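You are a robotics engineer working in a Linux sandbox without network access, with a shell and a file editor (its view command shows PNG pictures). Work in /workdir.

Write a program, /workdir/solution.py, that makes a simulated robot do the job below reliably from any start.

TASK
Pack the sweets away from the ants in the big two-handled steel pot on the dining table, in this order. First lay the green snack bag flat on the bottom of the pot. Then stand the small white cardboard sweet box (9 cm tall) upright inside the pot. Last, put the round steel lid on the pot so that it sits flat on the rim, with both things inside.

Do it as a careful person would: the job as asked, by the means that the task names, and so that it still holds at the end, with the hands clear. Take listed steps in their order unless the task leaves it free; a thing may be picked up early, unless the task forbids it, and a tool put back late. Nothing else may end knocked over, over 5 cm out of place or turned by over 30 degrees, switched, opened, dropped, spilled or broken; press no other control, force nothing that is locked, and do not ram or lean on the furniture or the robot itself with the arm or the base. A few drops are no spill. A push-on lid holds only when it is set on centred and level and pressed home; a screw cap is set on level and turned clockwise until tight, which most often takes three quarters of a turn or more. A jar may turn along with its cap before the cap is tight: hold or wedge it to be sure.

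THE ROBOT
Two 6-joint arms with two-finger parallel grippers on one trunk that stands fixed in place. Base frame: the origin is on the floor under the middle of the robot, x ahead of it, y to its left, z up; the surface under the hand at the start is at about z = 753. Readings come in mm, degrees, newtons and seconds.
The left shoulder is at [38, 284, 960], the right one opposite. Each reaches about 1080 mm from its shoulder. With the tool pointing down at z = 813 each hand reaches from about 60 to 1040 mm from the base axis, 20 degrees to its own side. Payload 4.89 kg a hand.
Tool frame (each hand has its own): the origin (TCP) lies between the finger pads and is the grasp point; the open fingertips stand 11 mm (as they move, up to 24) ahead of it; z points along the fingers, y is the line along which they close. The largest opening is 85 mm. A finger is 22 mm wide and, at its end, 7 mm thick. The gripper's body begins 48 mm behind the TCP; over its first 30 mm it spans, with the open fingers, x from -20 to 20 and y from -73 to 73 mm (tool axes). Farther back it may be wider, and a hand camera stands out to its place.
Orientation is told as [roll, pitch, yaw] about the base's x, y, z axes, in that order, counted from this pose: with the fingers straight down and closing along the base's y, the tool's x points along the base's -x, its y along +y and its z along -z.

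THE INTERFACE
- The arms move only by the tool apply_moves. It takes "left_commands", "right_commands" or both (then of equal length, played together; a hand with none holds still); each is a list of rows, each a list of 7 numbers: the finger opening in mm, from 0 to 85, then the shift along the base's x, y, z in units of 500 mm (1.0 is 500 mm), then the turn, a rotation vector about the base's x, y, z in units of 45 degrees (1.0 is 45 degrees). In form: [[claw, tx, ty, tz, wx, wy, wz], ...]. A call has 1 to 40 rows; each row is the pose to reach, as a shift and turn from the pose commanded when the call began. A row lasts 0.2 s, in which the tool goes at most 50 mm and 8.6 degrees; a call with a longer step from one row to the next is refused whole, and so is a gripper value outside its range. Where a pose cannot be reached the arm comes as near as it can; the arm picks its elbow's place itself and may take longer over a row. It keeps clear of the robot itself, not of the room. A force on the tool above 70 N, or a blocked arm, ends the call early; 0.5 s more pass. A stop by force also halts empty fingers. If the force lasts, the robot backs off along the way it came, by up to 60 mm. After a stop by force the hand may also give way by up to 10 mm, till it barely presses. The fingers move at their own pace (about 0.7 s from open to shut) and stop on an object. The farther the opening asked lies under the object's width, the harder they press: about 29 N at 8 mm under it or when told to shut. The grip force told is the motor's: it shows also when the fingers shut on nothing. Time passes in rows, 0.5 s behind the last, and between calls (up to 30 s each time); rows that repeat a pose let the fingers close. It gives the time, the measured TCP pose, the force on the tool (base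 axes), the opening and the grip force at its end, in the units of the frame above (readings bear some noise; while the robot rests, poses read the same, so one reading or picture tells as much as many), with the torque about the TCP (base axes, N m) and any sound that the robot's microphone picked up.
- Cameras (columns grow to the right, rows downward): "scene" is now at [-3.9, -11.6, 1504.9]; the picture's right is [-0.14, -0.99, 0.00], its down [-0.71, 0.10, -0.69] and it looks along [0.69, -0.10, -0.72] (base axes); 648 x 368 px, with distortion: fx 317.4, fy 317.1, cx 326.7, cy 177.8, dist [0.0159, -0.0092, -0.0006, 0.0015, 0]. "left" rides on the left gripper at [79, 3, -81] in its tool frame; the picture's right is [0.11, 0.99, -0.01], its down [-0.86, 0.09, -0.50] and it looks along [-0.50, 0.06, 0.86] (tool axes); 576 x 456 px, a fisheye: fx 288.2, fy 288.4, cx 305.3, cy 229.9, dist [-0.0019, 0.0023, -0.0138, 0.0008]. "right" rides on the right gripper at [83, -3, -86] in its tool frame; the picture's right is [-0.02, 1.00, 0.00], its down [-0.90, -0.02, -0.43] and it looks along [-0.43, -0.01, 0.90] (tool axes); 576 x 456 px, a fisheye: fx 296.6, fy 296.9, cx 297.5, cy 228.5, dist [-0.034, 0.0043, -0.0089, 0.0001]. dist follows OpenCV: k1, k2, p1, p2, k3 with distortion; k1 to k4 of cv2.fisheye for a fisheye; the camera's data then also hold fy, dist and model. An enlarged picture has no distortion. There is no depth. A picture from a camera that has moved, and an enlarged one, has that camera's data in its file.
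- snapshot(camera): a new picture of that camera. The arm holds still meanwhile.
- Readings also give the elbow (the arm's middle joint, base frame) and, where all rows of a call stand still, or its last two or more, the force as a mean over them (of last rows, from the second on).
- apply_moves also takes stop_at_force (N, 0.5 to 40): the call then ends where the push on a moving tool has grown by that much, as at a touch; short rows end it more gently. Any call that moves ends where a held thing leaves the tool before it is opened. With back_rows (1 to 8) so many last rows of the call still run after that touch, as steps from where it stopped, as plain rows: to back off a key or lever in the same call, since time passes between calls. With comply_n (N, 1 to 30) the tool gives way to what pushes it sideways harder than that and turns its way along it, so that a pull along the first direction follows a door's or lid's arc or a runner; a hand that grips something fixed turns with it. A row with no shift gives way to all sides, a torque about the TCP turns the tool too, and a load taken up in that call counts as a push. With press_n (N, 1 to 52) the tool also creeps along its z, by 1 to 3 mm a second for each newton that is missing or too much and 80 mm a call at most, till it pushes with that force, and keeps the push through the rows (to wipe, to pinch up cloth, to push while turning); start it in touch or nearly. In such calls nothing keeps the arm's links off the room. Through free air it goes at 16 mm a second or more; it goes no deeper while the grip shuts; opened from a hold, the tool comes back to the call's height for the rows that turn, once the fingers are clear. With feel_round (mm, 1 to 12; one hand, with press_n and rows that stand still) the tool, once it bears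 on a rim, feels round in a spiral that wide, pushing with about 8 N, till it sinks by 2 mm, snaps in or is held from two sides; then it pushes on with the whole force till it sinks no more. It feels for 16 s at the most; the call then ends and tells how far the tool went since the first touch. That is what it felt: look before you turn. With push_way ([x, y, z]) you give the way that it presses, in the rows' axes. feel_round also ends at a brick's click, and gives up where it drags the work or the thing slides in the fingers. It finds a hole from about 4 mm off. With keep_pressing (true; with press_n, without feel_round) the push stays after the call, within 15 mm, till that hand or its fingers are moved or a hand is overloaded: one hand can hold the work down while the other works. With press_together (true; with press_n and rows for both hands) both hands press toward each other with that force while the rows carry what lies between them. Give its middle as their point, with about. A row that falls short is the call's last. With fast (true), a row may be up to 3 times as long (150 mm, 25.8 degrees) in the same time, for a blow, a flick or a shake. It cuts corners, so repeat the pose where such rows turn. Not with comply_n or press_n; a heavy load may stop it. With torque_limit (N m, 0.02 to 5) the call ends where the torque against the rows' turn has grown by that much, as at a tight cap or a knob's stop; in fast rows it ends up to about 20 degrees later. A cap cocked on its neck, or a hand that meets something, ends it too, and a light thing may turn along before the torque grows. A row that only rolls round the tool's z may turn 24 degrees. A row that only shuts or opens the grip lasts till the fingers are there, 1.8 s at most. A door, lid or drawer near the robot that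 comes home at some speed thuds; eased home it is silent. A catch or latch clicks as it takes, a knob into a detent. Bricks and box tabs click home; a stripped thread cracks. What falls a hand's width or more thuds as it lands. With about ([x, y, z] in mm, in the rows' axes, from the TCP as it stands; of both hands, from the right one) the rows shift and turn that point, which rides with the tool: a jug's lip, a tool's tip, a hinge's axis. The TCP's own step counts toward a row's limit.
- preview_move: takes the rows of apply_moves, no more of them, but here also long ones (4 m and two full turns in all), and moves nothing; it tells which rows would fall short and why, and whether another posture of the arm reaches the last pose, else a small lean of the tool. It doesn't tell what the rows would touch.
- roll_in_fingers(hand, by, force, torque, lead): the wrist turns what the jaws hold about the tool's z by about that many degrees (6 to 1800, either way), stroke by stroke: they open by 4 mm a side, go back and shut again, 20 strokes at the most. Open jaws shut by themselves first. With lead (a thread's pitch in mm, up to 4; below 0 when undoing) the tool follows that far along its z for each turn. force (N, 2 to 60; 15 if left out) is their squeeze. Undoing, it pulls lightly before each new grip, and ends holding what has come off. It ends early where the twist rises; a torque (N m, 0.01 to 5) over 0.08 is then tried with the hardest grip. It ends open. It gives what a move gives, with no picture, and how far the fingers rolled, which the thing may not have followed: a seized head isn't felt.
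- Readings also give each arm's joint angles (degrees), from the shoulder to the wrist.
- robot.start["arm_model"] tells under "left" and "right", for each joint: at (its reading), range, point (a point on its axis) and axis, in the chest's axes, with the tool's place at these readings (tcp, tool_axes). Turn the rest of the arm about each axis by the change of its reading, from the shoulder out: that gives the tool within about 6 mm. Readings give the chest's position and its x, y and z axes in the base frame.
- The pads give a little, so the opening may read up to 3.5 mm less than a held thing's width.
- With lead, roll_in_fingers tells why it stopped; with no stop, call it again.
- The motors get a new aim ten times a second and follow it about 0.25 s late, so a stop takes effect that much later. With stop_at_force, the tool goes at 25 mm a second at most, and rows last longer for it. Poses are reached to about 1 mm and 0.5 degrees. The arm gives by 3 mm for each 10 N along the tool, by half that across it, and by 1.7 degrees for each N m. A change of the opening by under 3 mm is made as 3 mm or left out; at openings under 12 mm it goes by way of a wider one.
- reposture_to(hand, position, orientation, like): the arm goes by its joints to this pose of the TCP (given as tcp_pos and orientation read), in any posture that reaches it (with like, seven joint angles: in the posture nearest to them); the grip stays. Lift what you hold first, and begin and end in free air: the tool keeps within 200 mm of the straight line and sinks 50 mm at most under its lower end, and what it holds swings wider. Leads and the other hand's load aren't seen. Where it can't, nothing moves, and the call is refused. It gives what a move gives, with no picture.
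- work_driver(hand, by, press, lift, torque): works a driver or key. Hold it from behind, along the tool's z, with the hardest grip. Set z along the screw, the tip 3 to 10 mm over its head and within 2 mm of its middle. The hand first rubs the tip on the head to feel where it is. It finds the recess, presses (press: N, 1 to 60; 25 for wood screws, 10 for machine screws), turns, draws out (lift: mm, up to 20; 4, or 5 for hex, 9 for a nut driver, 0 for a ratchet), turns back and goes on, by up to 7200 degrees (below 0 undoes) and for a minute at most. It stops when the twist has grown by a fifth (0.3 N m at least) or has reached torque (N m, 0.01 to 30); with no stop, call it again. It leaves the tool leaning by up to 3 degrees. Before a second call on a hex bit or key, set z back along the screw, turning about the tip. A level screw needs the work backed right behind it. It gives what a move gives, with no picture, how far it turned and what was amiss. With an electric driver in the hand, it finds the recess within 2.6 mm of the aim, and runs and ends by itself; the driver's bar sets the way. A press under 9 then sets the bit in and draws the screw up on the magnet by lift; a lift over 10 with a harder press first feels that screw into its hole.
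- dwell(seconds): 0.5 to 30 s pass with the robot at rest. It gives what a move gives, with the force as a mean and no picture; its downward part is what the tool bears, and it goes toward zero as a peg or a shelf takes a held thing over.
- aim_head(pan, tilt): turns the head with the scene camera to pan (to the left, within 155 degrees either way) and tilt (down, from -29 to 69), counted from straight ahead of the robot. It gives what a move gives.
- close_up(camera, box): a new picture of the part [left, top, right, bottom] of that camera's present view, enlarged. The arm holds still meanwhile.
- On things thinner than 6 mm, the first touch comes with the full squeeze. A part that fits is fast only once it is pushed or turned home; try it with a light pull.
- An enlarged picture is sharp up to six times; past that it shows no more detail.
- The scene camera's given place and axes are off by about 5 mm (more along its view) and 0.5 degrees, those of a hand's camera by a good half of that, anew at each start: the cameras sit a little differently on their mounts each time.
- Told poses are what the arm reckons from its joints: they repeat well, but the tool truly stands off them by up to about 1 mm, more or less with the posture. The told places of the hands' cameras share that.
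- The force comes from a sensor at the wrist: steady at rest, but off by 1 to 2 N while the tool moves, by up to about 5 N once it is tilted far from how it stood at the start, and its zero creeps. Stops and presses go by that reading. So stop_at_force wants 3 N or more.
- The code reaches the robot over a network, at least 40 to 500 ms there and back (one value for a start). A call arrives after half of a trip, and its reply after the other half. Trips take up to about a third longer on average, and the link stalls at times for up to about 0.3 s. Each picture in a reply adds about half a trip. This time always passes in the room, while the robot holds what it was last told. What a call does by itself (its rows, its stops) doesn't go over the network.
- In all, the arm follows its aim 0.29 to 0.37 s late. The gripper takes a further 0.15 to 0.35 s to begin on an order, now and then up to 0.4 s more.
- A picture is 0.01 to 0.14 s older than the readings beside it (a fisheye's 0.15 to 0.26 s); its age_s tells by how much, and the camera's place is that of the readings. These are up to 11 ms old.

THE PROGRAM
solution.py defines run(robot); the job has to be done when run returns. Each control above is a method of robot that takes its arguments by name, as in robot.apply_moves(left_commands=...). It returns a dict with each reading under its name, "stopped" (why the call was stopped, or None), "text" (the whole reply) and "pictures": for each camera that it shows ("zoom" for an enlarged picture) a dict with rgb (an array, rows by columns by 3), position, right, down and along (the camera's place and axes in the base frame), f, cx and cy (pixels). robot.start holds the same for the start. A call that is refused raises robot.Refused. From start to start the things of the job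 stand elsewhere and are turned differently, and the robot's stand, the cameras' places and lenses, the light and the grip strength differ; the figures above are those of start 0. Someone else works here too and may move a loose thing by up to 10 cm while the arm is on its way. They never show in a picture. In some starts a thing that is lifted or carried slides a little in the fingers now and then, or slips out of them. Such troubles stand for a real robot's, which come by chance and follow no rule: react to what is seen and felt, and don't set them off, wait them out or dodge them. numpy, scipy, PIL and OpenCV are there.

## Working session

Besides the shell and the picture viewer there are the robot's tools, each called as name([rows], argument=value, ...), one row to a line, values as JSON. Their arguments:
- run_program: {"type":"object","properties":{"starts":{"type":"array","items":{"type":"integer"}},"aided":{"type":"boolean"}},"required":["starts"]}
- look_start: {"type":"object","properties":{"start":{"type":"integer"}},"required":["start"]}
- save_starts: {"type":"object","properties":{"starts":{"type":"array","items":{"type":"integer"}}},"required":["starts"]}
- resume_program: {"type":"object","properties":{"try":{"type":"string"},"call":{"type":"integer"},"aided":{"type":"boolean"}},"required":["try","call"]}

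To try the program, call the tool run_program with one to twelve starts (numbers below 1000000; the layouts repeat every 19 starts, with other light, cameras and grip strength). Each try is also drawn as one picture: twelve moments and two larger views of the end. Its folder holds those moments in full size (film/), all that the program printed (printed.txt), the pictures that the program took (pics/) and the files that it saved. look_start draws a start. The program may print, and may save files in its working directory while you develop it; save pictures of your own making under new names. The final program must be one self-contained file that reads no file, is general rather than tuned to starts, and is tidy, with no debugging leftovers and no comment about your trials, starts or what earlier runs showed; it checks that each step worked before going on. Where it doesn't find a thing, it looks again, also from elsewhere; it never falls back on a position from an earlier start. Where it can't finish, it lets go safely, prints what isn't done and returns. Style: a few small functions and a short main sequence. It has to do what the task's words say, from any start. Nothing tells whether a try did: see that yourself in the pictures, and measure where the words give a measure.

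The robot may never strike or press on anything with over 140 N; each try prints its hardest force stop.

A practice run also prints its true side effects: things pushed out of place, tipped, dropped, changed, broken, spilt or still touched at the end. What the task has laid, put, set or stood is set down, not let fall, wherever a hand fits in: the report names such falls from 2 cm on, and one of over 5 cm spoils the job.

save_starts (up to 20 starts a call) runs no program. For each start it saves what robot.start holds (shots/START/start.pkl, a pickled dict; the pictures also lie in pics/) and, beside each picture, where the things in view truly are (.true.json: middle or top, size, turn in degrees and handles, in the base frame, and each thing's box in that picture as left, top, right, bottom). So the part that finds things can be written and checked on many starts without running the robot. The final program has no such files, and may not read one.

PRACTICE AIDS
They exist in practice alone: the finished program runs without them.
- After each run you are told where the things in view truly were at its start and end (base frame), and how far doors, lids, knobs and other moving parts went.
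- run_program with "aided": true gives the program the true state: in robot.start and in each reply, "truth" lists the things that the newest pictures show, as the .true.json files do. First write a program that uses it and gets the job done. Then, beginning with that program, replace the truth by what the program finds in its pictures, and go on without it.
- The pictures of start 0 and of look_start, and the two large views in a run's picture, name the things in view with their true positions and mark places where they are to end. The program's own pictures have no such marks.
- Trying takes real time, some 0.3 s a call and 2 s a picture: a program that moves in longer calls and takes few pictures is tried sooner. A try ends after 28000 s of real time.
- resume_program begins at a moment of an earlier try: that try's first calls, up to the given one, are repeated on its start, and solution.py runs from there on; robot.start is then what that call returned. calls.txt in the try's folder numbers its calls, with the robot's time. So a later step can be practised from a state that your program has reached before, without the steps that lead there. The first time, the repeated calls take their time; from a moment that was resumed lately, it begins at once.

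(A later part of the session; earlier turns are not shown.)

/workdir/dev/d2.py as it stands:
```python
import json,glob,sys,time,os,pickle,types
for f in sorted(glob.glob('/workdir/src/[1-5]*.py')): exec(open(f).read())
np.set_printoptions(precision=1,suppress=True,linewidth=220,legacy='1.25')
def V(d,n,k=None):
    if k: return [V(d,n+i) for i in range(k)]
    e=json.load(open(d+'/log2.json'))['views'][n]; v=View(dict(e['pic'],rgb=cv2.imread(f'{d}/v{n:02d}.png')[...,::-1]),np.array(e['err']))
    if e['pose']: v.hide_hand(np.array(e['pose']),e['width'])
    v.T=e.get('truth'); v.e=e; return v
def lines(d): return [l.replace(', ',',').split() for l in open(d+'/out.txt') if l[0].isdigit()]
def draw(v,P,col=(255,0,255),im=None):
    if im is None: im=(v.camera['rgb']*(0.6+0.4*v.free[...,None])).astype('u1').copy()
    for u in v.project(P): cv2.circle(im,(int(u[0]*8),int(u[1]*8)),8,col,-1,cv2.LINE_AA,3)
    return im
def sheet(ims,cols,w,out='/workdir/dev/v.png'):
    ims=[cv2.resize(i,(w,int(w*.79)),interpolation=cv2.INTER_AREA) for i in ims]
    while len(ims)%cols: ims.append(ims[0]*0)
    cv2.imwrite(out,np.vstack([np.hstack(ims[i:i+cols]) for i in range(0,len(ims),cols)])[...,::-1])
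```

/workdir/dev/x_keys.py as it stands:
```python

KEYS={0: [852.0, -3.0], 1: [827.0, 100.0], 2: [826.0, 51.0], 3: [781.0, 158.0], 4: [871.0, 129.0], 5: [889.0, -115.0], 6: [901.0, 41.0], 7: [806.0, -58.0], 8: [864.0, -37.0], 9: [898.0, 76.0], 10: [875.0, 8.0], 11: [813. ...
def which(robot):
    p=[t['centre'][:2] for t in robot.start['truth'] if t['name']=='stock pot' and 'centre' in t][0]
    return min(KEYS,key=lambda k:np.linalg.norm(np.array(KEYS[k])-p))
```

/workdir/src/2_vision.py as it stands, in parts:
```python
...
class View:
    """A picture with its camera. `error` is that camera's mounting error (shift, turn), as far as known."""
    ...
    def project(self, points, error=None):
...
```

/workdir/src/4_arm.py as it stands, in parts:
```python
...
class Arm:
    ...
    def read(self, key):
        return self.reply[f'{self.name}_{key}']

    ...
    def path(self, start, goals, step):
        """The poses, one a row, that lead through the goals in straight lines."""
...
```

```bash
cd /workdir/dev && ls ../runs/064_start246/pics | grep -c png; cat > final.py <<'E'
from d2 import *
import re
exec(open('x_keys.py').read())
A,B=[],[]
for d in sys.argv[1:]:
    s=int(d.split('start')[1]); xy=np.array(KEYS[s%19]); fs=sorted(glob.glob(d+'/pics/*.png'),key=lambda f:int(os.path.basename(f).split('_')[0]))
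    def load(f): return View(dict(json.load(open(f[:-4]+'.json')),rgb=cv2.imread(f)[...,::-1]),np.zeros(6))
    looks=[]
    for i,f in enumerate(fs[:-3]):
        if 'zoom' in f and all(re.search('left|right',g) for g in fs[i+1:i+4]):
            vs=[load(g) for g in fs[i+1:i+4]]
            if all(np.linalg.norm(v.project(np.r_[xy,903])-[300,170])<70 for v in vs): looks.append(vs)
    def crop(v,z):
        u=v.project(np.r_[xy,z]); im=cv2.resize(cv2.getRectSubPix(v.camera['rgb'][...,::-1].copy(),(250,250),tuple(u)),(330,330),interpolation=cv2.INTER_CUBIC)
        return cv2.putText(im,str(s),(4,22),0,.7,(0,255,255),2)
    A.append(crop(looks[-2][2],830)); B.append(cv2.resize(crop(looks[-1][2],900),(200,200)))
    print(s,len(fs),len(looks),end='; ')
def grid(ims,n):
    while len(ims)%n: ims.append(ims[0]*0)
    return np.vstack([np.hstack(ims[i:i+n]) for i in range(0,len(ims),n)])
cv2.imwrite('v.png',grid(A,4)); cv2.imwrite('v2.png',grid(B,6))
E
python final.py ../runs/064_*
```

```text
52
243 61 4; Traceback (most recent call last):
  File "/workdir/dev/final.py", line 16, in <module>
    A.append(crop(looks[-2][2],830)); B.append(cv2.resize(crop(looks[-1][2],900),(200,200)))
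                  ~~~~~^^^^
IndexError: list index out of range
```

View /workdir/dev/v.png

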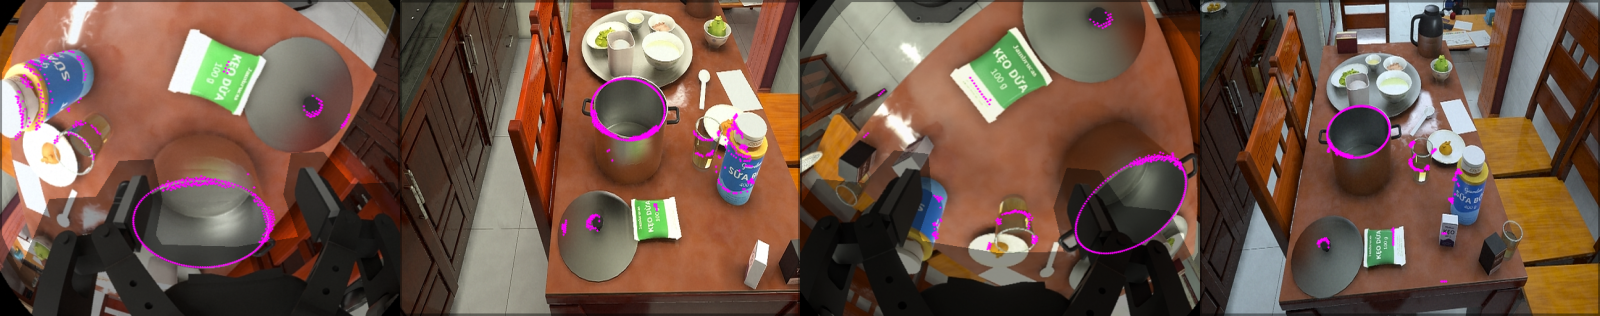

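View /workdir/dev/v2.png

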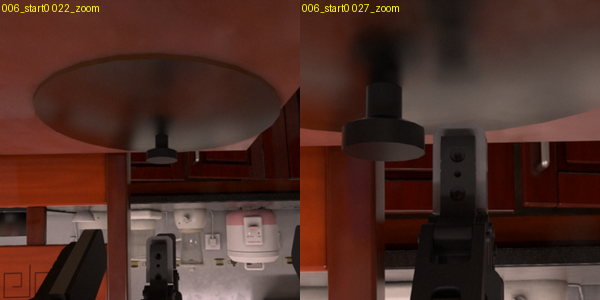

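```bash
cd /workdir; cat dev/final.py; ls runs | tail -15; ls runs/064_*244* runs/064_*244*/pics | head -80
```

```text
from d2 import *
import re
exec(open('x_keys.py').read())
A,B=[],[]
for d in sys.argv[1:]:
    s=int(d.split('start')[1]); xy=np.array(KEYS[s%19]); fs=sorted(glob.glob(d+'/pics/*.png'),key=lambda f:int(os.path.basename(f).split('_')[0]))
    def load(f): return View(dict(json.load(open(f[:-4]+'.json')),rgb=cv2.imread(f)[...,::-1]),np.zeros(6))
    looks=[]
    for i,f in enumerate(fs[:-3]):
        if 'zoom' in f and all(re.search('left|right',g) for g in fs[i+1:i+4]):
            vs=[load(g) for g in fs[i+1:i+4]]
            if all(np.linalg.norm(v.project(np.r_[xy,903])-[300,170])<70 for v in vs): looks.append(vs)
    def crop(v,z):
        u=v.project(np.r_[xy,z]); im=cv2.resize(cv2.getRectSubPix(v.camera['rgb'][...,::-1].copy(),(250,250),tuple(u)),(330,330),interpolation=cv2.INTER_CUBIC)
        return cv2.putText(im,str(s),(4,22),0,.7,(0,255,255),2)
    A.append(crop(looks[-2][2],830)); B.append(cv2.resize(crop(looks[-1][2],900),(200,200)))
    print(s,len(fs),len(looks),end='; ')
def grid(ims,n):
    while len(ims)%n: ims.append(ims[0]*0)
    return np.vstack([np.hstack(ims[i:i+n]) for i in range(0,len(ims),n)])
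cv2.imwrite('v.png',grid(A,4)); cv2.imwrite('v2.png',grid(B,6))
061_start242
062_start241
063_start242
064_start243
064_start244
064_start245
064_start246
064_start247
064_start248
064_start249
064_start250
064_start251
064_start252
064_start253
064_start254
runs/064_start244:
calls.txt
film
film.png
pics
printed.txt
solution.py

runs/064_start244/pics:
000_left.json
000_left.png
000_right.json
000_right.png
000_scene.json
000_scene.png
005_zoom.json
005_zoom.png
007_left.json
007_left.png
010_left.json
010_left.png
012_left.json
012_left.png
015_left.json
015_left.png
019_right.json
019_right.png
021_right.json
021_right.png
024_right.json
024_right.png
026_right.json
026_right.png
030_left.json
030_left.png
033_left.json
033_left.png
035_left.json
035_left.png
039_right.json
039_right.png
042_right.json
042_right.png
044_right.json
044_right.png
046_right.json
046_right.png
052_left.json
052_left.png
058_left.json
058_left.png
067_zoom.json
067_zoom.png
068_zoom.json
068_zoom.png
070_zoom.json
070_zoom.png
077_zoom.json
077_zoom.png
079_left.json
079_left.png
082_left.json
082_left.png
084_left.json
084_left.png
088_right.json
088_right.png
090_right.json
090_right.png
092_right.json
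092_right.png
094_right.json
094_right.png
101_left.json
101_left.png
103_left.json
103_left.png
109_zoom.json
109_zoom.png
111_zoom.json
```

```bash
cd /workdir; wc -l solution.py; sed -n 1,420p solution.py
```

```text
1105 solution.py
"""Pack the snack bag and the sweet box into the stock pot, then put the lid on.

Lengths are in mm and angles in degrees, in the base frame. A pose is [x, y, z, roll, pitch, yaw].
"""
import collections
import contextlib
import itertools

import cv2
import numpy as np
from scipy.optimize import least_squares
from scipy.spatial.transform import Rotation

UP = np.array([0.0, 0.0, 1.0])
TOOL_DOWN = np.diag([-1.0, 1.0, -1.0])
HAND_CAMERA = np.array([81.0, 0.0, -84.0])
WRIST_RADIUS = 45
OPEN, NIP = 85, 1.75  # The widest opening, and the narrowest that the gripper does not take for "shut".

# Nominal sizes: the fits start from them and measure what matters.
TABLE_HEIGHT = 753.0
POT_RADIUS, POT_HEIGHT, POT_WALL, POT_FLOOR = 117.5, 150.0, 5.5, 5.0
LID_RADIUS, KNOB_RADIUS, KNOB_MIDDLE, KNOB_TOP = 119.0, 16.0, 37.0, 43.0
BAG_LENGTH, BAG_WIDTH, SEAL_HEIGHT = 136.0, 109.0, 16.5
BOX_SIZE = np.array([48.2, 28.9, 86.8])

# The top of the chairs' backs, and the heights at which the empty and the loaded hand pass over the table.
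CHAIR_HEIGHT = TABLE_HEIGHT + 255
CLEAR_HEIGHT, CARRY_HEIGHT = CHAIR_HEIGHT + 45, CHAIR_HEIGHT + 65
HOVER = 22  # From this height on, a load is lowered by touch.


class Trouble(Exception):
    """A step did not work out."""


class Lost(Trouble):
    """A thing was searched for everywhere in vain."""


def require(condition, trouble):
    if not condition:
        raise Trouble(trouble)


# ---------------------------------------------------------------- geometry

def way(degrees):
    """Level unit vector(s) at the given bearing(s)."""
    a = np.radians(degrees)
    return np.stack([np.cos(a), np.sin(a), np.zeros_like(a)], -1)


def bearing(vector):
    return np.degrees(np.arctan2(vector[..., 1], vector[..., 0]))


def flat_length(vector):
    return np.hypot(vector[..., 0], vector[..., 1])


def unit(vector):
    return vector / (np.linalg.norm(vector, axis=-1, keepdims=True) + 1e-9)


def wrap(degrees):
    return (degrees + 180) % 360 - 180


def turn_of(angles):
    return Rotation.from_euler('xyz', angles, degrees=True)


def turn_about(vector):
    return Rotation.from_rotvec(vector, degrees=True)


def angles_of(turn):
    return turn.as_euler('xyz', degrees=True)


def tool_axes(angles):
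    return turn_of(angles).as_matrix() @ TOOL_DOWN


def pose_with(point, tool_point, angles):
    """The pose(s) that put a point of the tool frame at a point of the base frame."""
    angles = np.asarray(angles, float)
    return np.concatenate([point - tool_axes(angles) @ np.asarray(tool_point, float), angles], -1)


def placed(pose, tool_points):
    """Points of the tool frame in the base frame, for one pose or many."""
    return pose[..., None, :3] + np.asarray(tool_points, float) @ tool_axes(pose[..., 3:]).swapaxes(-1, -2)


def shifted(pose, by):
    return pose + np.r_[by, 0, 0, 0]


def chain(corners, step):
    """Points along a polyline."""
    corners = np.asarray(corners, float)
    return np.vstack([np.linspace(a, b, int(np.linalg.norm(b - a) / step) + 2) for a, b in zip(corners, corners[1:])])


def tip(width):
    """How far the fingertips stand ahead of the TCP at this opening."""
    return np.sqrt(57.5 ** 2 - (width / 2 - 5.5) ** 2) - 33.1


def hand_outline(width):
    """Points on the outside of fingers, body, plug and camera, in the tool frame."""
    end, half = tip(width), width / 2
    knuckle = np.interp(width, [0, 30, 85], [60, 65, 69])
    finger = chain([(11, half + 7, end), (11, half + 13, end - 8), (14, half + 14, end - 38), (14, half + 31, end - 48),
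                    (14, knuckle, -66 - width / 4), (28, 28, -107), (28, 28, -180)], 9)
    plug = chain([(-52, 15, -125), (-52, 15, -87), (-25, 15, -87)], 15)
    camera = chain([(40, 18, -112), (70, 18, -90), (95, 18, -81), (106, 18, -108)], 12)
    side = np.vstack([finger, finger * [-1, 1, 1], plug, camera])
    return np.vstack([side, side * [1, -1, 1]])


# ---------------------------------------------------------------- pictures

class View:
    """A picture with its camera. `error` is that camera's mounting error (shift, turn), as far as known."""

    def __init__(self, picture, error):
        self.camera, self.error = picture, error
        self.position = np.asarray(picture['position'], float)
        self.frame = np.array([picture['right'], picture['down'], picture['along']])
        rgb = cv2.GaussianBlur(np.asarray(picture['rgb'], np.float32) / 255, (0, 0), 0.8)
        self.lab = cv2.cvtColor(rgb, cv2.COLOR_RGB2Lab) * np.float32([0.7, 1, 1])
        high, low = rgb.max(-1) + 0.02, rgb.min(-1) + 0.02
        green = np.clip(8 * (rgb[..., 1] - rgb[..., ::2].max(-1)) / high - 0.6, 0, 1)
        grey = np.clip(6 * low / high - 4, 0, 1)
        self.tints = np.dstack([green, grey * np.clip(3 * high - 0.9, 0, 1), grey])
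        self.free = np.zeros(high.shape, np.float32)
        self.free[3:-3, 3:-3] = 1
        if picture.get('model') == 'fisheye':
            rows, columns = np.indices(high.shape)
            self.free[np.hypot(columns - picture['cx'], rows - picture['cy']) > picture['f']] = 0

    def hide_hand(self, pose, width):
        """Leave out the part of the picture that the camera's own hand covers."""
        end, half = tip(width), width / 2
        pad = [(15, half - 4, end + 4), (15, half + 17, end + 4), (17, half - 4, end - 45), (17, half + 18, end - 45)]
        links = [(23, half - 4, end - 35), (23, half + 36, end - 40), (23, 72, -80), (23, 4, -80)]
        palm = [(22, 0, -48), (22, 45, -48), (40, 0, -85), (40, 45, -85)]
        for part, side in itertools.product((pad, links, palm), (1, -1)):
            corners = np.vstack([np.multiply(part, [x, side, 1]) for x in (1, -1)])
            cv2.fillConvexPoly(self.free, cv2.convexHull(self.project(placed(pose, corners)).astype(np.int32)), 0)

    def project(self, points, error=None):
        error = self.error if error is None else error
        q = ((points - self.position) @ self.frame.T - error[:3]) @ turn_about(error[3:]).as_matrix()
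        x, y, z = q[..., 0], q[..., 1], q[..., 2]
        c, k = self.camera, self.camera.get('dist')
        if c.get('model') == 'fisheye':
            r = np.hypot(x, y) + 1e-9
            angle = np.arctan2(r, z)
            scale = angle * np.polyval([*k[::-1], 1], np.minimum(angle, 1.2) ** 2) / r
            x, y = x * scale, y * scale
        else:
            x, y = (np.clip(v / np.maximum(z, 1), -1.8, 1.8) for v in (x, y))
            if k is not None:
                r2 = x * x + y * y
                scale = np.polyval([k[4], k[1], k[0], 1], np.minimum(r2, 2.2))
                x, y = (x * scale + 2 * k[2] * x * y + k[3] * (r2 + 2 * x * x),
                        y * scale + 2 * k[3] * x * y + k[2] * (r2 + 2 * y * y))
        return np.stack([c['f'] * x + c['cx'], c.get('fy', c['f']) * y + c['cy']], -1)

    def plan(self, grid):
        """What the picture shows on a level grid: edges (length = strength, angle doubled), tints, visibility."""
        pixels = self.project(grid)
        lab = sample(self.lab, pixels)
        seen = cv2.erode(sample(self.free, pixels), np.ones((3, 3)))
        gx, gy = cv2.Sobel(lab, -1, 0, 1) / 4, cv2.Sobel(lab, -1, 1, 0) / 4
        xx, yy, xy = (gx * gx).sum(-1), (gy * gy).sum(-1), (gx * gy).sum(-1)
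        edges = np.dstack([xx - yy, 2 * xy]) / (xx + yy + 12)[..., None]
        return np.dstack([edges, sample(self.tints, pixels)]) * seen[..., None], seen


GREEN, WHITE, GREY = np.eye(3)


def sample(image, pixels):
    return cv2.remap(image, pixels.astype(np.float32), None, cv2.INTER_LINEAR)


def level_grid(middle, span, cell):
    steps = np.arange(-int(span / cell), int(span / cell) + 1) * cell
    return middle + np.stack(np.meshgrid(steps, steps, [0], indexing='ij'), -1)[:, :, 0]


def overlay(views, grid):
    """The mean plan of several views: only what lies at the grid's height falls together in it."""
    plans, seen = zip(*(view.plan(grid) for view in views))
    return sum(plans) / np.maximum(sum(seen), 0.75 * len(views))[..., None]


def match(views, middle, span, shape, yaws=(0,), cell=2.5, extent=125, count=1):
    """The best places of a level shape near `middle`, as (score, point, yaw).

    shape(x, y) gives the signed distance from its outline and a list of (zone, wanted tints).
    """
    plan = np.float32(overlay(views, level_grid(middle, span + extent, cell)))
    local = level_grid(0, extent, cell)
    scores = []
    for yaw in yaws:
        distance, zones = shape(local @ way(yaw), local @ way(yaw + 90))
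        normal = 2 * np.arctan2(*np.gradient(distance)[::-1])
        line = np.exp(-(distance / cell) ** 2)
        tints = sum(zone[..., None] / zone.sum() * tint for zone, tint in zones)
        kernel = np.float32(np.dstack([np.cos(normal) * line / line.sum(), np.sin(normal) * line / line.sum(), tints]))
        layers = zip(cv2.split(plan), cv2.split(kernel))
        scores.append(sum(cv2.matchTemplate(seen, wanted, cv2.TM_CCORR) for seen, wanted in layers if wanted.any()))
    best, which, found = np.max(scores, 0), np.argmax(scores, 0), []
    for _ in range(count):
        i, j = np.unravel_index(best.argmax(), best.shape)
        offset = cell * np.array([i - len(best) // 2, j - len(best) // 2, 0])
        found.append((best[i, j], middle + offset, yaws[which[i, j]]))
        cv2.circle(best, (int(j), int(i)), int(40 / cell), -9, -1)
    return found


def find_edges(view, points, tangents, reach, light):
    """The strongest edge within `reach` across each point of an outline: pixel, normal per mm, strength, seen."""
    pixels = view.project(points)
    normals = unit(view.project(points + tangents) - pixels)[:, ::-1] * [1, -1]
    scale = view.camera['f'] / np.linalg.norm(points - view.position, axis=1, keepdims=True)
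    steps = np.linspace(-1, 1, 41)
    line = pixels[:, None] + (np.maximum(reach * scale, 1.5) * steps)[..., None] * normals[:, None]
    change = sample(view.lab, line + normals[:, None]) - sample(view.lab, line - normals[:, None])
    contrast = np.linalg.norm(change * [light, 1, 1], axis=-1)
    peaks = (contrast[:, 1:-1] >= contrast[:, :-2]) & (contrast[:, 1:-1] > contrast[:, 2:])
    best = (peaks * contrast[:, 1:-1] * (1 - 0.5 * steps[1:-1] ** 2)).argmax(1) + 1
    rows, seen = np.arange(len(points)), (sample(view.free, line).min(1) > 0.9) & tangents.any(1)
    strength = np.clip((contrast[rows, best] - 1.5) / 4, 0, 1) * peaks.any(1) * seen
    return line[rows, best], normals / np.maximum(scale, 0.7), strength, seen


def fit(views, outline, guess, spread, reaches=(6, 3, 2), light=1.0, calibrate=False):
    """Fit outline(values, eye) -> (points, tangents) to the edges in the views; a zero tangent hides its point.

    Returns the values and the share of the visible outline that lies on edges. `light` weighs brightness against
    colour. With `calibrate`, the mounting error of the views' camera is fitted too.
    """
    n = len(guess)
    prior = np.r_[guess, np.zeros(6 * calibrate)]
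    spread = np.r_[spread, [3, 3, 3, 0.4, 0.4, 0.4] * calibrate]
    values = prior.copy()

    def misses(x):
        return np.concatenate([((view.project(outline(x[:n], view.position)[0], x[n:] if calibrate else None) - pixels)
                                * normals).sum(1) for view, (pixels, normals, _, _) in zip(views, edges)])

    def residuals(x):
        miss = misses(x)
        return np.r_[strength * miss / np.sqrt(1 + (2 * miss / reach) ** 2), (x - prior) / spread]

    for reach in reaches:
        edges = [find_edges(view, *outline(values[:n], view.position), reach, light) for view in views]
        shown = np.concatenate([edge[3] for edge in edges])
        strength = np.concatenate([edge[2] for edge in edges])
        values = least_squares(residuals, values, x_scale=spread, max_nfev=12).x
        if calibrate:
            views[0].error[:] = values[n:]
    return values[:n], (strength * (abs(misses(values)) < 1.5)).sum() / max(shown.sum(), 0.2 * len(shown))


def standing_edges(views, middle, span):
    """The highest points near `middle` (on the table) at which all views show the same edge in the same colour."""
    ground = level_grid(middle, span, 2.5)
    tops = np.zeros(ground.shape[:2], np.float32)
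    for height in range(36, 230, 4):
        grid = ground + height * UP
        edges = flat_length(np.mean([view.plan(grid)[0] for view in views], 0))
        scatter = np.linalg.norm(np.std([sample(view.lab, view.project(grid)) for view in views], 0), axis=-1)
        _, labels, stats, _ = cv2.connectedComponentsWithStats(np.uint8((edges > 0.7) & (scatter < 9)))
        tops[(labels > 0) & (stats[labels, cv2.CC_STAT_AREA] >= 10)] = height
    tops = cv2.dilate(tops, np.ones((2, 2)))[::2, ::2]
    return (ground[::2, ::2] + tops[..., None] * UP)[tops > 0]


# ---------------------------------------------------------------- the things
# Each see_...(views, near, span) searches within `span` of `near`, a point on the surface that the thing rests on.
# It returns the thing's fitted values, which begin with x, y, z, or None.

def circle(middle, radius, count=90):
    around = np.arange(count) * 360 / count
    return middle + radius * way(around), way(around + 90)


def pot_outline(pot, eye=None):
    """pot: the middle of the rim and its radius."""
    return circle(pot[:3], pot[3])


def near_rim(pot, eye):
    points, tangents = pot_outline(pot)
    return points, tangents * ((points - pot[:3]) @ (eye - pot[:3]) > 0)[:, None]


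def see_pot(views, near, span):
    def shape(x, y):
        distance = np.hypot(x, y) - POT_RADIUS + 1
        return distance, [(distance < -7, 0.3 * (GREY + GREEN))]

    score, middle, _ = match(views, near + POT_HEIGHT * UP, span, shape)[0]
    pot, support = fit(views, pot_outline, np.r_[middle, POT_RADIUS], [20, 20, 0.5, 2], light=0.2)
    return pot if score > 0.45 and support > 0.45 else None


def on_lid(lid, points):
    """lid: the middle of its underside, its radius and its roll and pitch."""
    return lid[:3] + turn_of([lid[4], lid[5], 0]).apply(points)


def lid_outline(lid, eye):
    edge, along = circle(np.zeros(3), lid[3])
    edge[:, 2] = 3 * (edge @ (eye - lid[:3]) < lid[3] ** 2)
    knob, around = circle(KNOB_TOP * UP, KNOB_RADIUS, 16)
    return on_lid(lid, np.vstack([edge, knob])), np.vstack([along, around])


def lid_shape(x, y):
    distance = np.hypot(x, y) - LID_RADIUS
    return distance, [(distance < -8, 0.3 * GREY)]


def see_lid(views, near, span):
    _, middle, _ = match(views, near, span, lid_shape)[0]
    spread = [20, 20, 5, 1, 3, 3] if len(views) > 1 else [20, 20, 0.3, 1, 0.05, 0.05]
    lid, support = fit(views, lid_outline, np.r_[middle, LID_RADIUS, 0, 0], spread, (12, 8, 4, 2))
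    _, knob = fit(views, lambda top, eye: circle(top, KNOB_RADIUS, 24), on_lid(lid, KNOB_TOP * UP), [2, 2, 2], (4, 2))
    return lid if support > 0.5 and knob > (0.55 if len(views) > 1 else 0.3) else None


BAG_CORNERS = np.array([(1, 1, 0), (-1, 1, 0), (-1, -1, 0), (1, -1, 0)]) * [BAG_LENGTH / 2, BAG_WIDTH / 2, 0]


def bag_sides(bag):
    """bag: its middle at the seals' height, its yaw and each corner's offset.

    Returns the sides' middles, their vectors from corner to corner and their outward normals; 1 and 3 are the seals.
    """
    corners = bag[:3] + turn_about(bag[3] * UP).apply(BAG_CORNERS + bag[4:].reshape(4, 3))
    sides = np.roll(corners, -1, 0) - corners
    return corners + sides / 2, sides, unit(np.cross(sides, UP))


def off_bag(bag, points):
    """How far the points lie outside the bag, seen from above."""
    middles, _, outward = bag_sides(bag)
    return (points @ outward.T - (middles * outward).sum(1)).max(-1)


def bag_outline(bag, eye=None):
    middles, sides, outward = bag_sides(bag)
    along = np.linspace(-0.42, 0.42, 21)[:, None, None]
    waist = np.array([[1], [0], [1], [0]]) * ((6 - 18 * along ** 2) * outward + 2 * UP)
    return (middles + along * sides - waist).reshape(-1, 3), np.tile(unit(sides), (21, 1))


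def see_bag(views, near, span):
    def shape(x, y):
        distance = np.maximum(abs(x) - BAG_LENGTH / 2, abs(y) - 49 - x * x / 800)
        inside = distance < -2
        return distance, [(inside & (x > -32) & (x < 56), GREEN), (inside & (x < -38), 0.4 * (WHITE - GREEN)),
                          ((distance > 3) & (distance < 15), -0.6 * GREEN)]

    score, middle, yaw = match(views, near + SEAL_HEIGHT * UP, span, shape, range(0, 360, 6), cell=4)[0]
    if score < (1.0 if len(views) > 1 else 1.25):
        return None
    spread = [20, 20, 0.5, 10] + [3, 3, 6 if len(views) > 1 else 0.5] * 4
    return fit(views, bag_outline, np.r_[middle, yaw, np.zeros(12)], spread, (8, 5, 3))[0]


def box_turn(box):
    """box: its middle, its yaw, its three sizes, and the roll and pitch that tell on which face it rests."""
    return turn_of([box[7], box[8], box[3]])


def stands(box):
    return box is not None and box_turn(box).apply(UP)[2] > np.cos(np.radians(7))


def box_outline(box, eye):
    turn, half = box_turn(box), box[4:7] / 2
    eye = turn.inv().apply(eye - box[:3])
    points, tangents = [], []
    for axis, a, b in itertools.product(range(3), (1, -1), (1, -1)):
        edge, along = np.roll([0, a, b], axis), np.eye(3)[axis]
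        points.append((edge + np.linspace(-0.8, 0.8, (7, 5, 9)[axis])[:, None] * along) * half)
        tangents.append(np.tile(along * (edge * eye > half).any(), (len(points[-1]), 1)))
    return box[:3] + turn.apply(np.vstack(points)), turn.apply(np.vstack(tangents))


def foot_is_darker(views, box):
    """Whether the dark band that is printed low on the box's wide faces lies at this model's foot."""
    turn, darker = box_turn(box), 0
    for view, end in itertools.product(views, (1, -1)):
        facing = unit(turn.inv().apply(view.position - box[:3]))[1]
        strip = np.linspace([-0.3, 0.5, 0.4], [0.3, 0.5, 0.4], 9) * [1, np.sign(facing), end] * box[4:7]
        light = sample(view.lab, view.project(box[:3] + turn.apply(strip))[None])[..., 0].mean()
        darker += end * light * max(abs(facing) - 0.15, 0)
    return darker > 0


# The faces on which the box may rest: roll, pitch, play in height and tilt, least share of the outline on edges.
BOX_RESTS = [(0, 0, 1, 0.62), (90, 0, 5, 0.7), (0, 90, 1, 0.7)]


def see_box(views, near, span):
    def shape(x, y):
        distance = np.maximum(abs(x) - length / 2, abs(y) - width / 2)
        return distance, [(distance < -2, 0.5 * WHITE + 0.2 * GREY), ((distance > 4) & (distance < 14), -0.5 * WHITE)]
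```

```bash
cd /workdir; sed -n 420,800p solution.py
```

```text
    best, best_score = None, 1.65
    for roll, pitch, play, least in BOX_RESTS:
        length, width, height = abs(turn_of([roll, pitch, 0]).apply(BOX_SIZE))
        spread = [10, 10, play, 15, 1, 0.7, 2, play, play] if len(views) > 1 else [10, 10, 1, 15, 1, 0.7, 2, 0.01, 0.01]
        for score, top, yaw in match(views, near + height * UP, span, shape, range(0, 180, 10), extent=65, count=2):
            guess = np.r_[top - height / 2 * UP, yaw, BOX_SIZE, roll, pitch]
            box, support = fit(views, box_outline, guess, spread, (5, 4, 3, 2))
            if support > least and score + support > best_score:
                box[3] += 180 * (roll != pitch and not foot_is_darker(views, box))
                box[4:7] = unit(BOX_SIZE) * np.linalg.norm(box[4:7])
                best, best_score = box, score + support
    return best


# ---------------------------------------------------------------- the arms

GENTLY = {'step': 10, 'stop_at_force': 8}  # Among the things, the hand goes slowly and stops at a touch.
Posture = collections.namedtuple('Posture', 'heading stretch twist joints')


class Arm:
    """One arm with its gripper and camera."""

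    MAX_STRETCH = 800

    def __init__(self, robot, name):
        self.robot, self.name, self.side = robot, name, 1 if name == 'left' else -1
        self.base = np.add(robot.start['chest position'], robot.start['arm_model'][name]['point'][0])
        self.rest = np.array([420, 500 * self.side, TABLE_HEIGHT + 420, 0, 0, 0])
        self.reply, self.width = robot.start, OPEN
        self.camera_error, self.table = np.zeros(6), None
        self.taken_at = None

    def read(self, key):
        return self.reply[f'{self.name}_{key}']

    @property
    def pose(self):
        return np.r_[self.read('tcp_pos'), self.read('orientation')]

    def posture(self, pose):
        """At the pose(s): the arm's heading, its stretch, its last joint's angle and its three wrist joints' places."""
        frame = tool_axes(pose[..., 3:])
        wrist = pose[..., :3] - 242 * frame[..., 2] - self.base
        heading = bearing(wrist) + self.side * np.degrees(np.arcsin(134 / np.maximum(135, flat_length(wrist))))
        across = way(heading + 90)
        link = unit(np.cross(frame[..., 2], across))
        joints = np.stack([wrist, wrist - 100 * link, wrist - 100 * link + 134 * self.side * across])
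        twist = np.degrees(np.arctan2(-(link * frame[..., 1]).sum(-1), -(link * frame[..., 0]).sum(-1)))
        return Posture(heading, np.linalg.norm(joints[2], axis=-1), twist, self.base + joints)

    def reaches(self, pose, headroom=0):
        _, stretch, twist, joints = self.posture(shifted(pose, headroom * UP))
        return (stretch < self.MAX_STRETCH) & (flat_length(joints[0] - self.base) > 250) & (abs(twist) < 155)

    def leaned(self, pose, pivot=(0, 0, 0)):
        """The pose, with the hand leaned toward the shoulder about a tool point as far as the reach demands."""
        point = placed(pose, [pivot])[0]
        for lean in range(0, 60, 2):
            turn = turn_about(lean * way(bearing(point - self.base) - 90)) * turn_of(pose[3:])
            leaned = pose_with(point, pivot, angles_of(turn))
            if self.posture(leaned).stretch < self.MAX_STRETCH - 5:
                break
        return leaned

    def unwound(self, pose):
        """The pose as position, lean and yaw, with the yaw counted as the wrist can turn."""
        heading, _, twist, _ = self.posture(pose)
        turn = turn_of(pose[3:])
        yaw = 2 * np.degrees(np.arctan2(*turn.as_quat()[2:]))
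        lean = (turn * turn_about(-yaw * UP)).as_rotvec(degrees=True)
        return np.r_[pose[:3], lean[:2], heading + twist + wrap(yaw - heading - twist)]

    def play(self, poses, widths, slack=8, **options):
        """Go through the poses, one row each. Returns False where a touch stopped the hand."""
        while len(poses):
            start, part = self.pose, poses[:40]
            turns = (turn_of(part[:, 3:]) * turn_of(start[3:]).inv()).as_rotvec(degrees=True)
            rows = np.c_[widths[:40], (part - start)[:, :3] / 500, turns / 45]
            self.reply = self.robot.apply_moves(**{f'{self.name}_commands': rows.tolist()}, **options)
            self.width, done = rows[-1, 0], len(part)
            misses = np.linalg.norm((part - self.pose)[:, :3], axis=1)
            if 'left the tool' in str(self.reply['stopped']):
                self.check_load()
                done = misses.argmin()
            elif self.reply['stopped']:
                return False
            else:
                require(misses[-1] < slack, f'the {self.name} hand fell short of its goal')
            poses, widths = poses[done:], widths[done:]
        return True

    def check_load(self):
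        """React to a reported slip. Lightly held film is barely felt, so only the cameras can tell that it is gone."""
        if self.width > NIP and self.read('finger_force') < 1:
            self.taken_at = None
        require(self.width <= NIP, 'the load slipped in the fingers')

    def path(self, start, goals, step):
        """The poses, one a row, that lead through the goals in straight lines."""
        path = [self.unwound(start)]
        for goal in map(self.unwound, goals):
            change = goal - path[-1]
            count = max(np.linalg.norm(change[:3]) / step, (np.hypot(*change[3:5]) + abs(change[5])) / 8)
            path.extend(np.linspace(path[-1], goal, int(count) + 2)[1:])
        path = np.array(path[1:])
        path[:, 3:] = angles_of(turn_about(path[:, 3:] * [1, 1, 0]) * turn_about(path[:, 3:] * UP))
        return path

    def glide(self, *goals, width=None, step=40, **options):
        """Go through the goals. Returns False where a touch stopped the hand."""
        path = self.path(self.pose, goals, step)
        return self.play(path, [self.width if width is None else width] * len(path), **options)

    def move(self, *goals, **options):
        require(self.glide(*goals, **options), f'the {self.name} hand met something on its way')

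    def above(self, pose, height=CLEAR_HEIGHT):
        return self.leaned(np.r_[pose[:2], max(pose[2], height), pose[3:]])

    def travel(self, goal, height=CLEAR_HEIGHT, **options):
        """Go up to a clear height, across and down to the goal."""
        self.move(self.above(self.pose, height), self.above(goal, height), goal, **options)

    def approach(self, goal, width):
        self.travel(self.above(goal), width=width)
        self.move(goal, **GENTLY)

    def touch_down(self, lowest):
        """Creep to the lowest pose until two touches in a row come at the same height."""
        height = np.inf
        for _ in range(5):
            require(not self.glide(lowest, step=0.8, stop_at_force=3.5), 'nothing was felt under the hand')
            if abs(self.pose[2] - height) < 1.5:
                break
            height = self.pose[2]

    def grip(self, width):
        self.play(np.array([self.pose] * 3), [width] * 3)
        return self.read('width')

    def nip(self):
        """Hold film lightly, as a hard squeeze crumples it. Returns False where there is none between the fingers.

        The jaws stop a little differently each time, so they close anew until the force is right.
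        """
        for attempt in range(16):
            touches = self.read('finger_force') > 0.45
            if self.read('finger_force') < max(4, attempt) and (touches or self.read('width') < 0.9):
                return touches
            self.grip(NIP + 5)
            self.grip(NIP)
        self.grip(0)
        return True

    def set_down(self, pose, width):
        """Set the load, which hovers over this pose, down by touch, open and draw back."""
        self.touch_down(shifted(pose, -10 * UP))
        self.release(width)

    def release(self, width):
        self.taken_at = None
        self.grip(width)
        self.move(shifted(self.pose, 55 * UP), step=8)

    def withdraw(self):
        """Put back what the hand still holds and go to the rest pose, out of the other arm's way."""
        if self.taken_at is not None:
            self.travel(self.leaned(shifted(self.taken_at, 120 * UP)), CARRY_HEIGHT, step=20)
            self.glide(self.taken_at, step=4, stop_at_force=5)
            self.release(min(self.read('width') + 25, OPEN))
        if np.linalg.norm(self.pose - self.rest) > 10:
            self.travel(self.rest)

    def view(self):
        view = View(self.robot.snapshot(camera=self.name)['pictures'][self.name], self.camera_error)
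        view.hide_hand(self.pose, self.read('width'))
        return view

    def survey(self, point, stations):
        """Pictures of a point from stations given as (distance, turn, roll, pitch)."""
        views = []
        for distance, turn, roll, pitch in stations:
            sight = HAND_CAMERA + distance * np.array([-0.2, 0, 0.98])
            angles = angles_of(turn_of([roll, pitch, bearing(point - self.base)]) * turn_about(turn * UP))
            self.travel(self.leaned(pose_with(point, sight, angles), sight), width=OPEN, slack=200)
            views.append(self.view())
        return views


# ---------------------------------------------------------------- looking around

AROUND = [(330, 0, 0, 0), (330, 0, 22, -5), (330, 0, 0, -28), (330, 0, -22, -5)]
INTO_POT = [(250, -50, 12, 0), (250, 50, -12, 0), (300, 0, 0, 0)]


class Job:
    """The robot and what it has seen. `bag`, `box` and `lid` are set only while they are in or on the pot."""

    def __init__(self, robot):
        self.robot, self.arms = robot, [Arm(robot, 'left'), Arm(robot, 'right')]
        self.table, self.pan, self.overview = TABLE_HEIGHT, None, None
        self.pot = self.pot_from_head = self.bag = self.box = self.lid = None
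        self.lid_place = self.free_place = self.box_as_set = None
        self.doubted, self.tried, self.pinches = [], collections.defaultdict(list), 0

    def on_table(self, thing):
        return np.r_[thing[:2], self.table]

    @property
    def floor(self):
        return self.on_table(self.pot) + POT_FLOOR * UP

    def nearest(self, thing):
        return min(self.arms, key=lambda arm: flat_length(thing[:3] - arm.base))

    def make_way(self, arm=None):
        """Withdraw every arm but the given one."""
        for other in self.arms:
            if other is not arm:
                other.withdraw()
        return arm

    def head_view(self, pan=0):
        if pan != self.pan:
            self.robot.aim_head(pan=pan, tilt=46)
            self.pan = pan
        return View(self.robot.close_up(camera='scene', box=[144, 58, 504, 268])['pictures']['zoom'], np.zeros(6))

    def leads(self, see, name):
        """Places worth a closer look: where the head camera sees the thing, then where a hand's does from high up."""
        for pan in (0, -25, 25):
            if pan:
                self.make_way()
            found = see([self.head_view(pan) if pan else self.overview], self.on_table(720 * way(pan)), 480)
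            if found is not None:
                yield self.on_table(found)
        for place in map(self.on_table, itertools.product((550, 800), (-400, -130, 140))):
            found = see(self.make_way(self.nearest(place)).survey(place + 120 * UP, AROUND), place, 200)
            if found is not None:
                yield self.on_table(found)
        raise Lost(f'the {name} was not found')

    def locate(self, see, name, height=90, stations=AROUND):
        """A thing's values, with the hand camera's views that show it."""
        for near in self.leads(see, name):
            for _ in range(2):
                views = self.make_way(self.nearest(near)).survey(near + height * UP, stations)
                found = see(views, near, 130)
                if found is None:
                    break
                if flat_length(found[:3] - near) < 60:
                    return found, views
                near = self.on_table(found)

    def calibrate(self, arm):
        """Find the table's height and the hand camera's mounting error from views of the lid."""
        stations = [(290, -85, 0, 0), (330, 0, 0, -25), (290, 85, 0, 0), (400, 0, 20 * arm.side, 12)]
        for near in self.leads(see_lid, 'lid'):
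            arm.camera_error[:] = 0
            views = self.make_way(arm).survey(near, stations)
            guess = np.r_[match(views, near, 130, lid_shape)[0][1], LID_RADIUS, 0, 0]
            lid, support = fit(views, lid_outline, guess, [20, 20, 15, 3, 0.02, 0.02], (12, 8, 4, 2, 2), calibrate=True)
            if support > 0.8:
                arm.table, self.lid_place = lid[2], lid[:3]
                self.table = np.mean([arm.table for arm in self.arms if arm.table])
                return

    def take_stock(self):
        """See where the pot stands and what is in it or on it."""
        self.make_way()
        self.overview = self.head_view()
        for arm in self.arms:
            if not arm.table:
                self.calibrate(arm)
        rim, views = self.locate(see_pot, 'pot', POT_HEIGHT, INTO_POT)
        self.lid = see_lid(views, rim[:3], 120) if stands(self.box) else None
        if self.lid is None:
            self.pot, self.pot_from_head = rim, see_pot([self.overview], self.on_table(rim), 130)
            self.bag = see_bag(views, self.floor, 70)
            self.box = self.box_in_pot(views) if self.tried['box'] else None

    def box_in_pot(self, views):
        """In the shade the box is as grey as the steel; then its edges alone must show it where it was set down."""
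        box = see_box(views, self.floor, 100)
        if box is not None or self.box_as_set is None:
            return box
        box, support = fit(views, box_outline, self.box_as_set, [5, 5, 1, 8, 0.3, 0.3, 0.3, 2, 2], (7, 5, 3, 2))
        return box if support > 0.5 else None

    def obstacles(self, views, thing):
        """Points on the upper edges of the pot and of what stands round a thing."""
        rim, _ = circle(self.pot[:3], self.pot[3] - 2, 150)
        return np.vstack([standing_edges(views, self.on_table(thing), 300), rim])

    def in_place(self, view, outline, thing, light=1.0, least=0.6):
        """Whether a thing is still where it was measured. A place that was doubted and measured again stands."""
        now, support = fit([view], outline, thing, [4, 4, 2] + [0.5] * (len(thing) - 3), (6, 5, 3), light)
        measured_again = any(np.linalg.norm(thing[:3] - place) < 3 for place in self.doubted)
        if measured_again or (support > least and flat_length(now - thing) < 9):
            return True
        self.doubted.append(thing[:3])
        return False

    def confirm(self, name, arm, outline, thing):
        require(self.in_place(arm.view(), outline, thing), f'the {name} is no longer where it was')

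    def pot_in_place(self):
        return self.pot_from_head is None or self.in_place(self.head_view(), near_rim, self.pot_from_head, 0.2, 0.45)

    def follow_pot(self):
        """Shift the pot's place by as much as the head camera sees it moved."""
        now = see_pot([self.head_view()], self.on_table(self.pot), 130)
        require(now is not None and self.pot_from_head is not None, 'the pot is no longer where it was')
        self.pot, self.pot_from_head = self.pot + (now - self.pot_from_head) * [1, 1, 0, 0], now

    def lower_at_pot(self, arm, *goals):
        """Bring a load down at the pot. Returns whether nothing was in the way and the pot stayed in its place."""
        return self.pot_in_place() and arm.glide(*goals, **GENTLY) and self.pot_in_place()

    def choose(self, name, plans):
        """The best of the plans (merit, arm, grasp, ...). A grasp like one that was tried before counts for less."""
        def merit(plan):
            alike = [np.linalg.norm(tool_axes(plan[2][3:]) - axes) < 0.2 for axes in self.tried[name]]
            return plan[0] - 2 * sum(alike) ** 3

        best = max(plans, key=merit, default=None)
        require(best, f'no hand can get at the {name} and bring it to the pot')
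        self.tried[name].append(tool_axes(best[2][3:]))
        self.make_way(best[1])
        return best[1:]


def gap(points, obstacles):
    """How far the points stay from the obstacles, sideways or above them."""
    offsets = points[:, None] - obstacles
    return np.maximum(flat_length(offsets), offsets[..., 2]).min()


def room(arm, pose, width, obstacles):
    """How far hand and wrist stay from the obstacles."""
    wrist = chain(arm.posture(pose).joints, 25)
    return min(gap(placed(pose, hand_outline(width)), obstacles), gap(wrist, obstacles) - WRIST_RADIUS)


def room_in_pot(points, pot):
    """How far each set of points stays from the pot's wall and rim."""
    inside, above = pot[3] - POT_WALL - flat_length(points - pot[:3]), points[..., 2] - pot[2]
    return np.where(above < 0, inside, np.hypot(np.maximum(inside, 0), above)).min(-1)


def touching_plans(job, point, shift, obstacles):
    for arm, lean, heading, yaw in itertools.product(job.arms, (10, 25, 40), range(0, 360, 30), range(0, 360, 90)):
        pose = pose_with(point, [0, 0, tip(0)], angles_of(turn_of([0, lean, heading]) * turn_about(yaw * UP)))
        free = min(room(arm, end, 0, obstacles) for end in (pose, shifted(pose, shift))) if arm.reaches(pose, 80) else 0
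        if free > 2:
            yield min(free, 15) - lean / 10 - abs(arm.posture(pose).twist) / 100, arm, pose


def touch(job, name, point, shift, obstacles):
    """Put shut fingertips on a point, with room to shift a thing that cannot be gripped there. Returns the arm."""
    arm, pose = job.choose(name, touching_plans(job, point, shift, obstacles))
    arm.approach(shifted(pose, HOVER * UP), 0)
    arm.touch_down(shifted(pose, -6 * UP))
    return arm


# ---------------------------------------------------------------- the bag

PINCH_WIDTH, PINCH_LEAN = 32, 52

# Where the lower fingertip goes: how far aside of the seal's middle, how deep under it, how high over the table.
# A pinch bends the film, so the next one takes another spot.
PINCHES = [(0, 13, 2), (20, 16, 0.7), (-20, 16, 0.7), (0, 23, 0.7), (35, 20, 0.7), (-35, 20, 0.7)]

# The fingertips' way into the pot: distance from its middle toward the robot, height over its floor, lean.
# The hanging bag's far end meets the floor by the far wall, then the held end is drawn back and down.
LAYING = [(10, 295, 36), (0, 165, 35), (-65, 146, 34), (-66, 137, 34), (-32, 126, 34), (0, 113, 30), (20, 96, 18),
          (30, 72, 8), (35, 49, 1)]
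```

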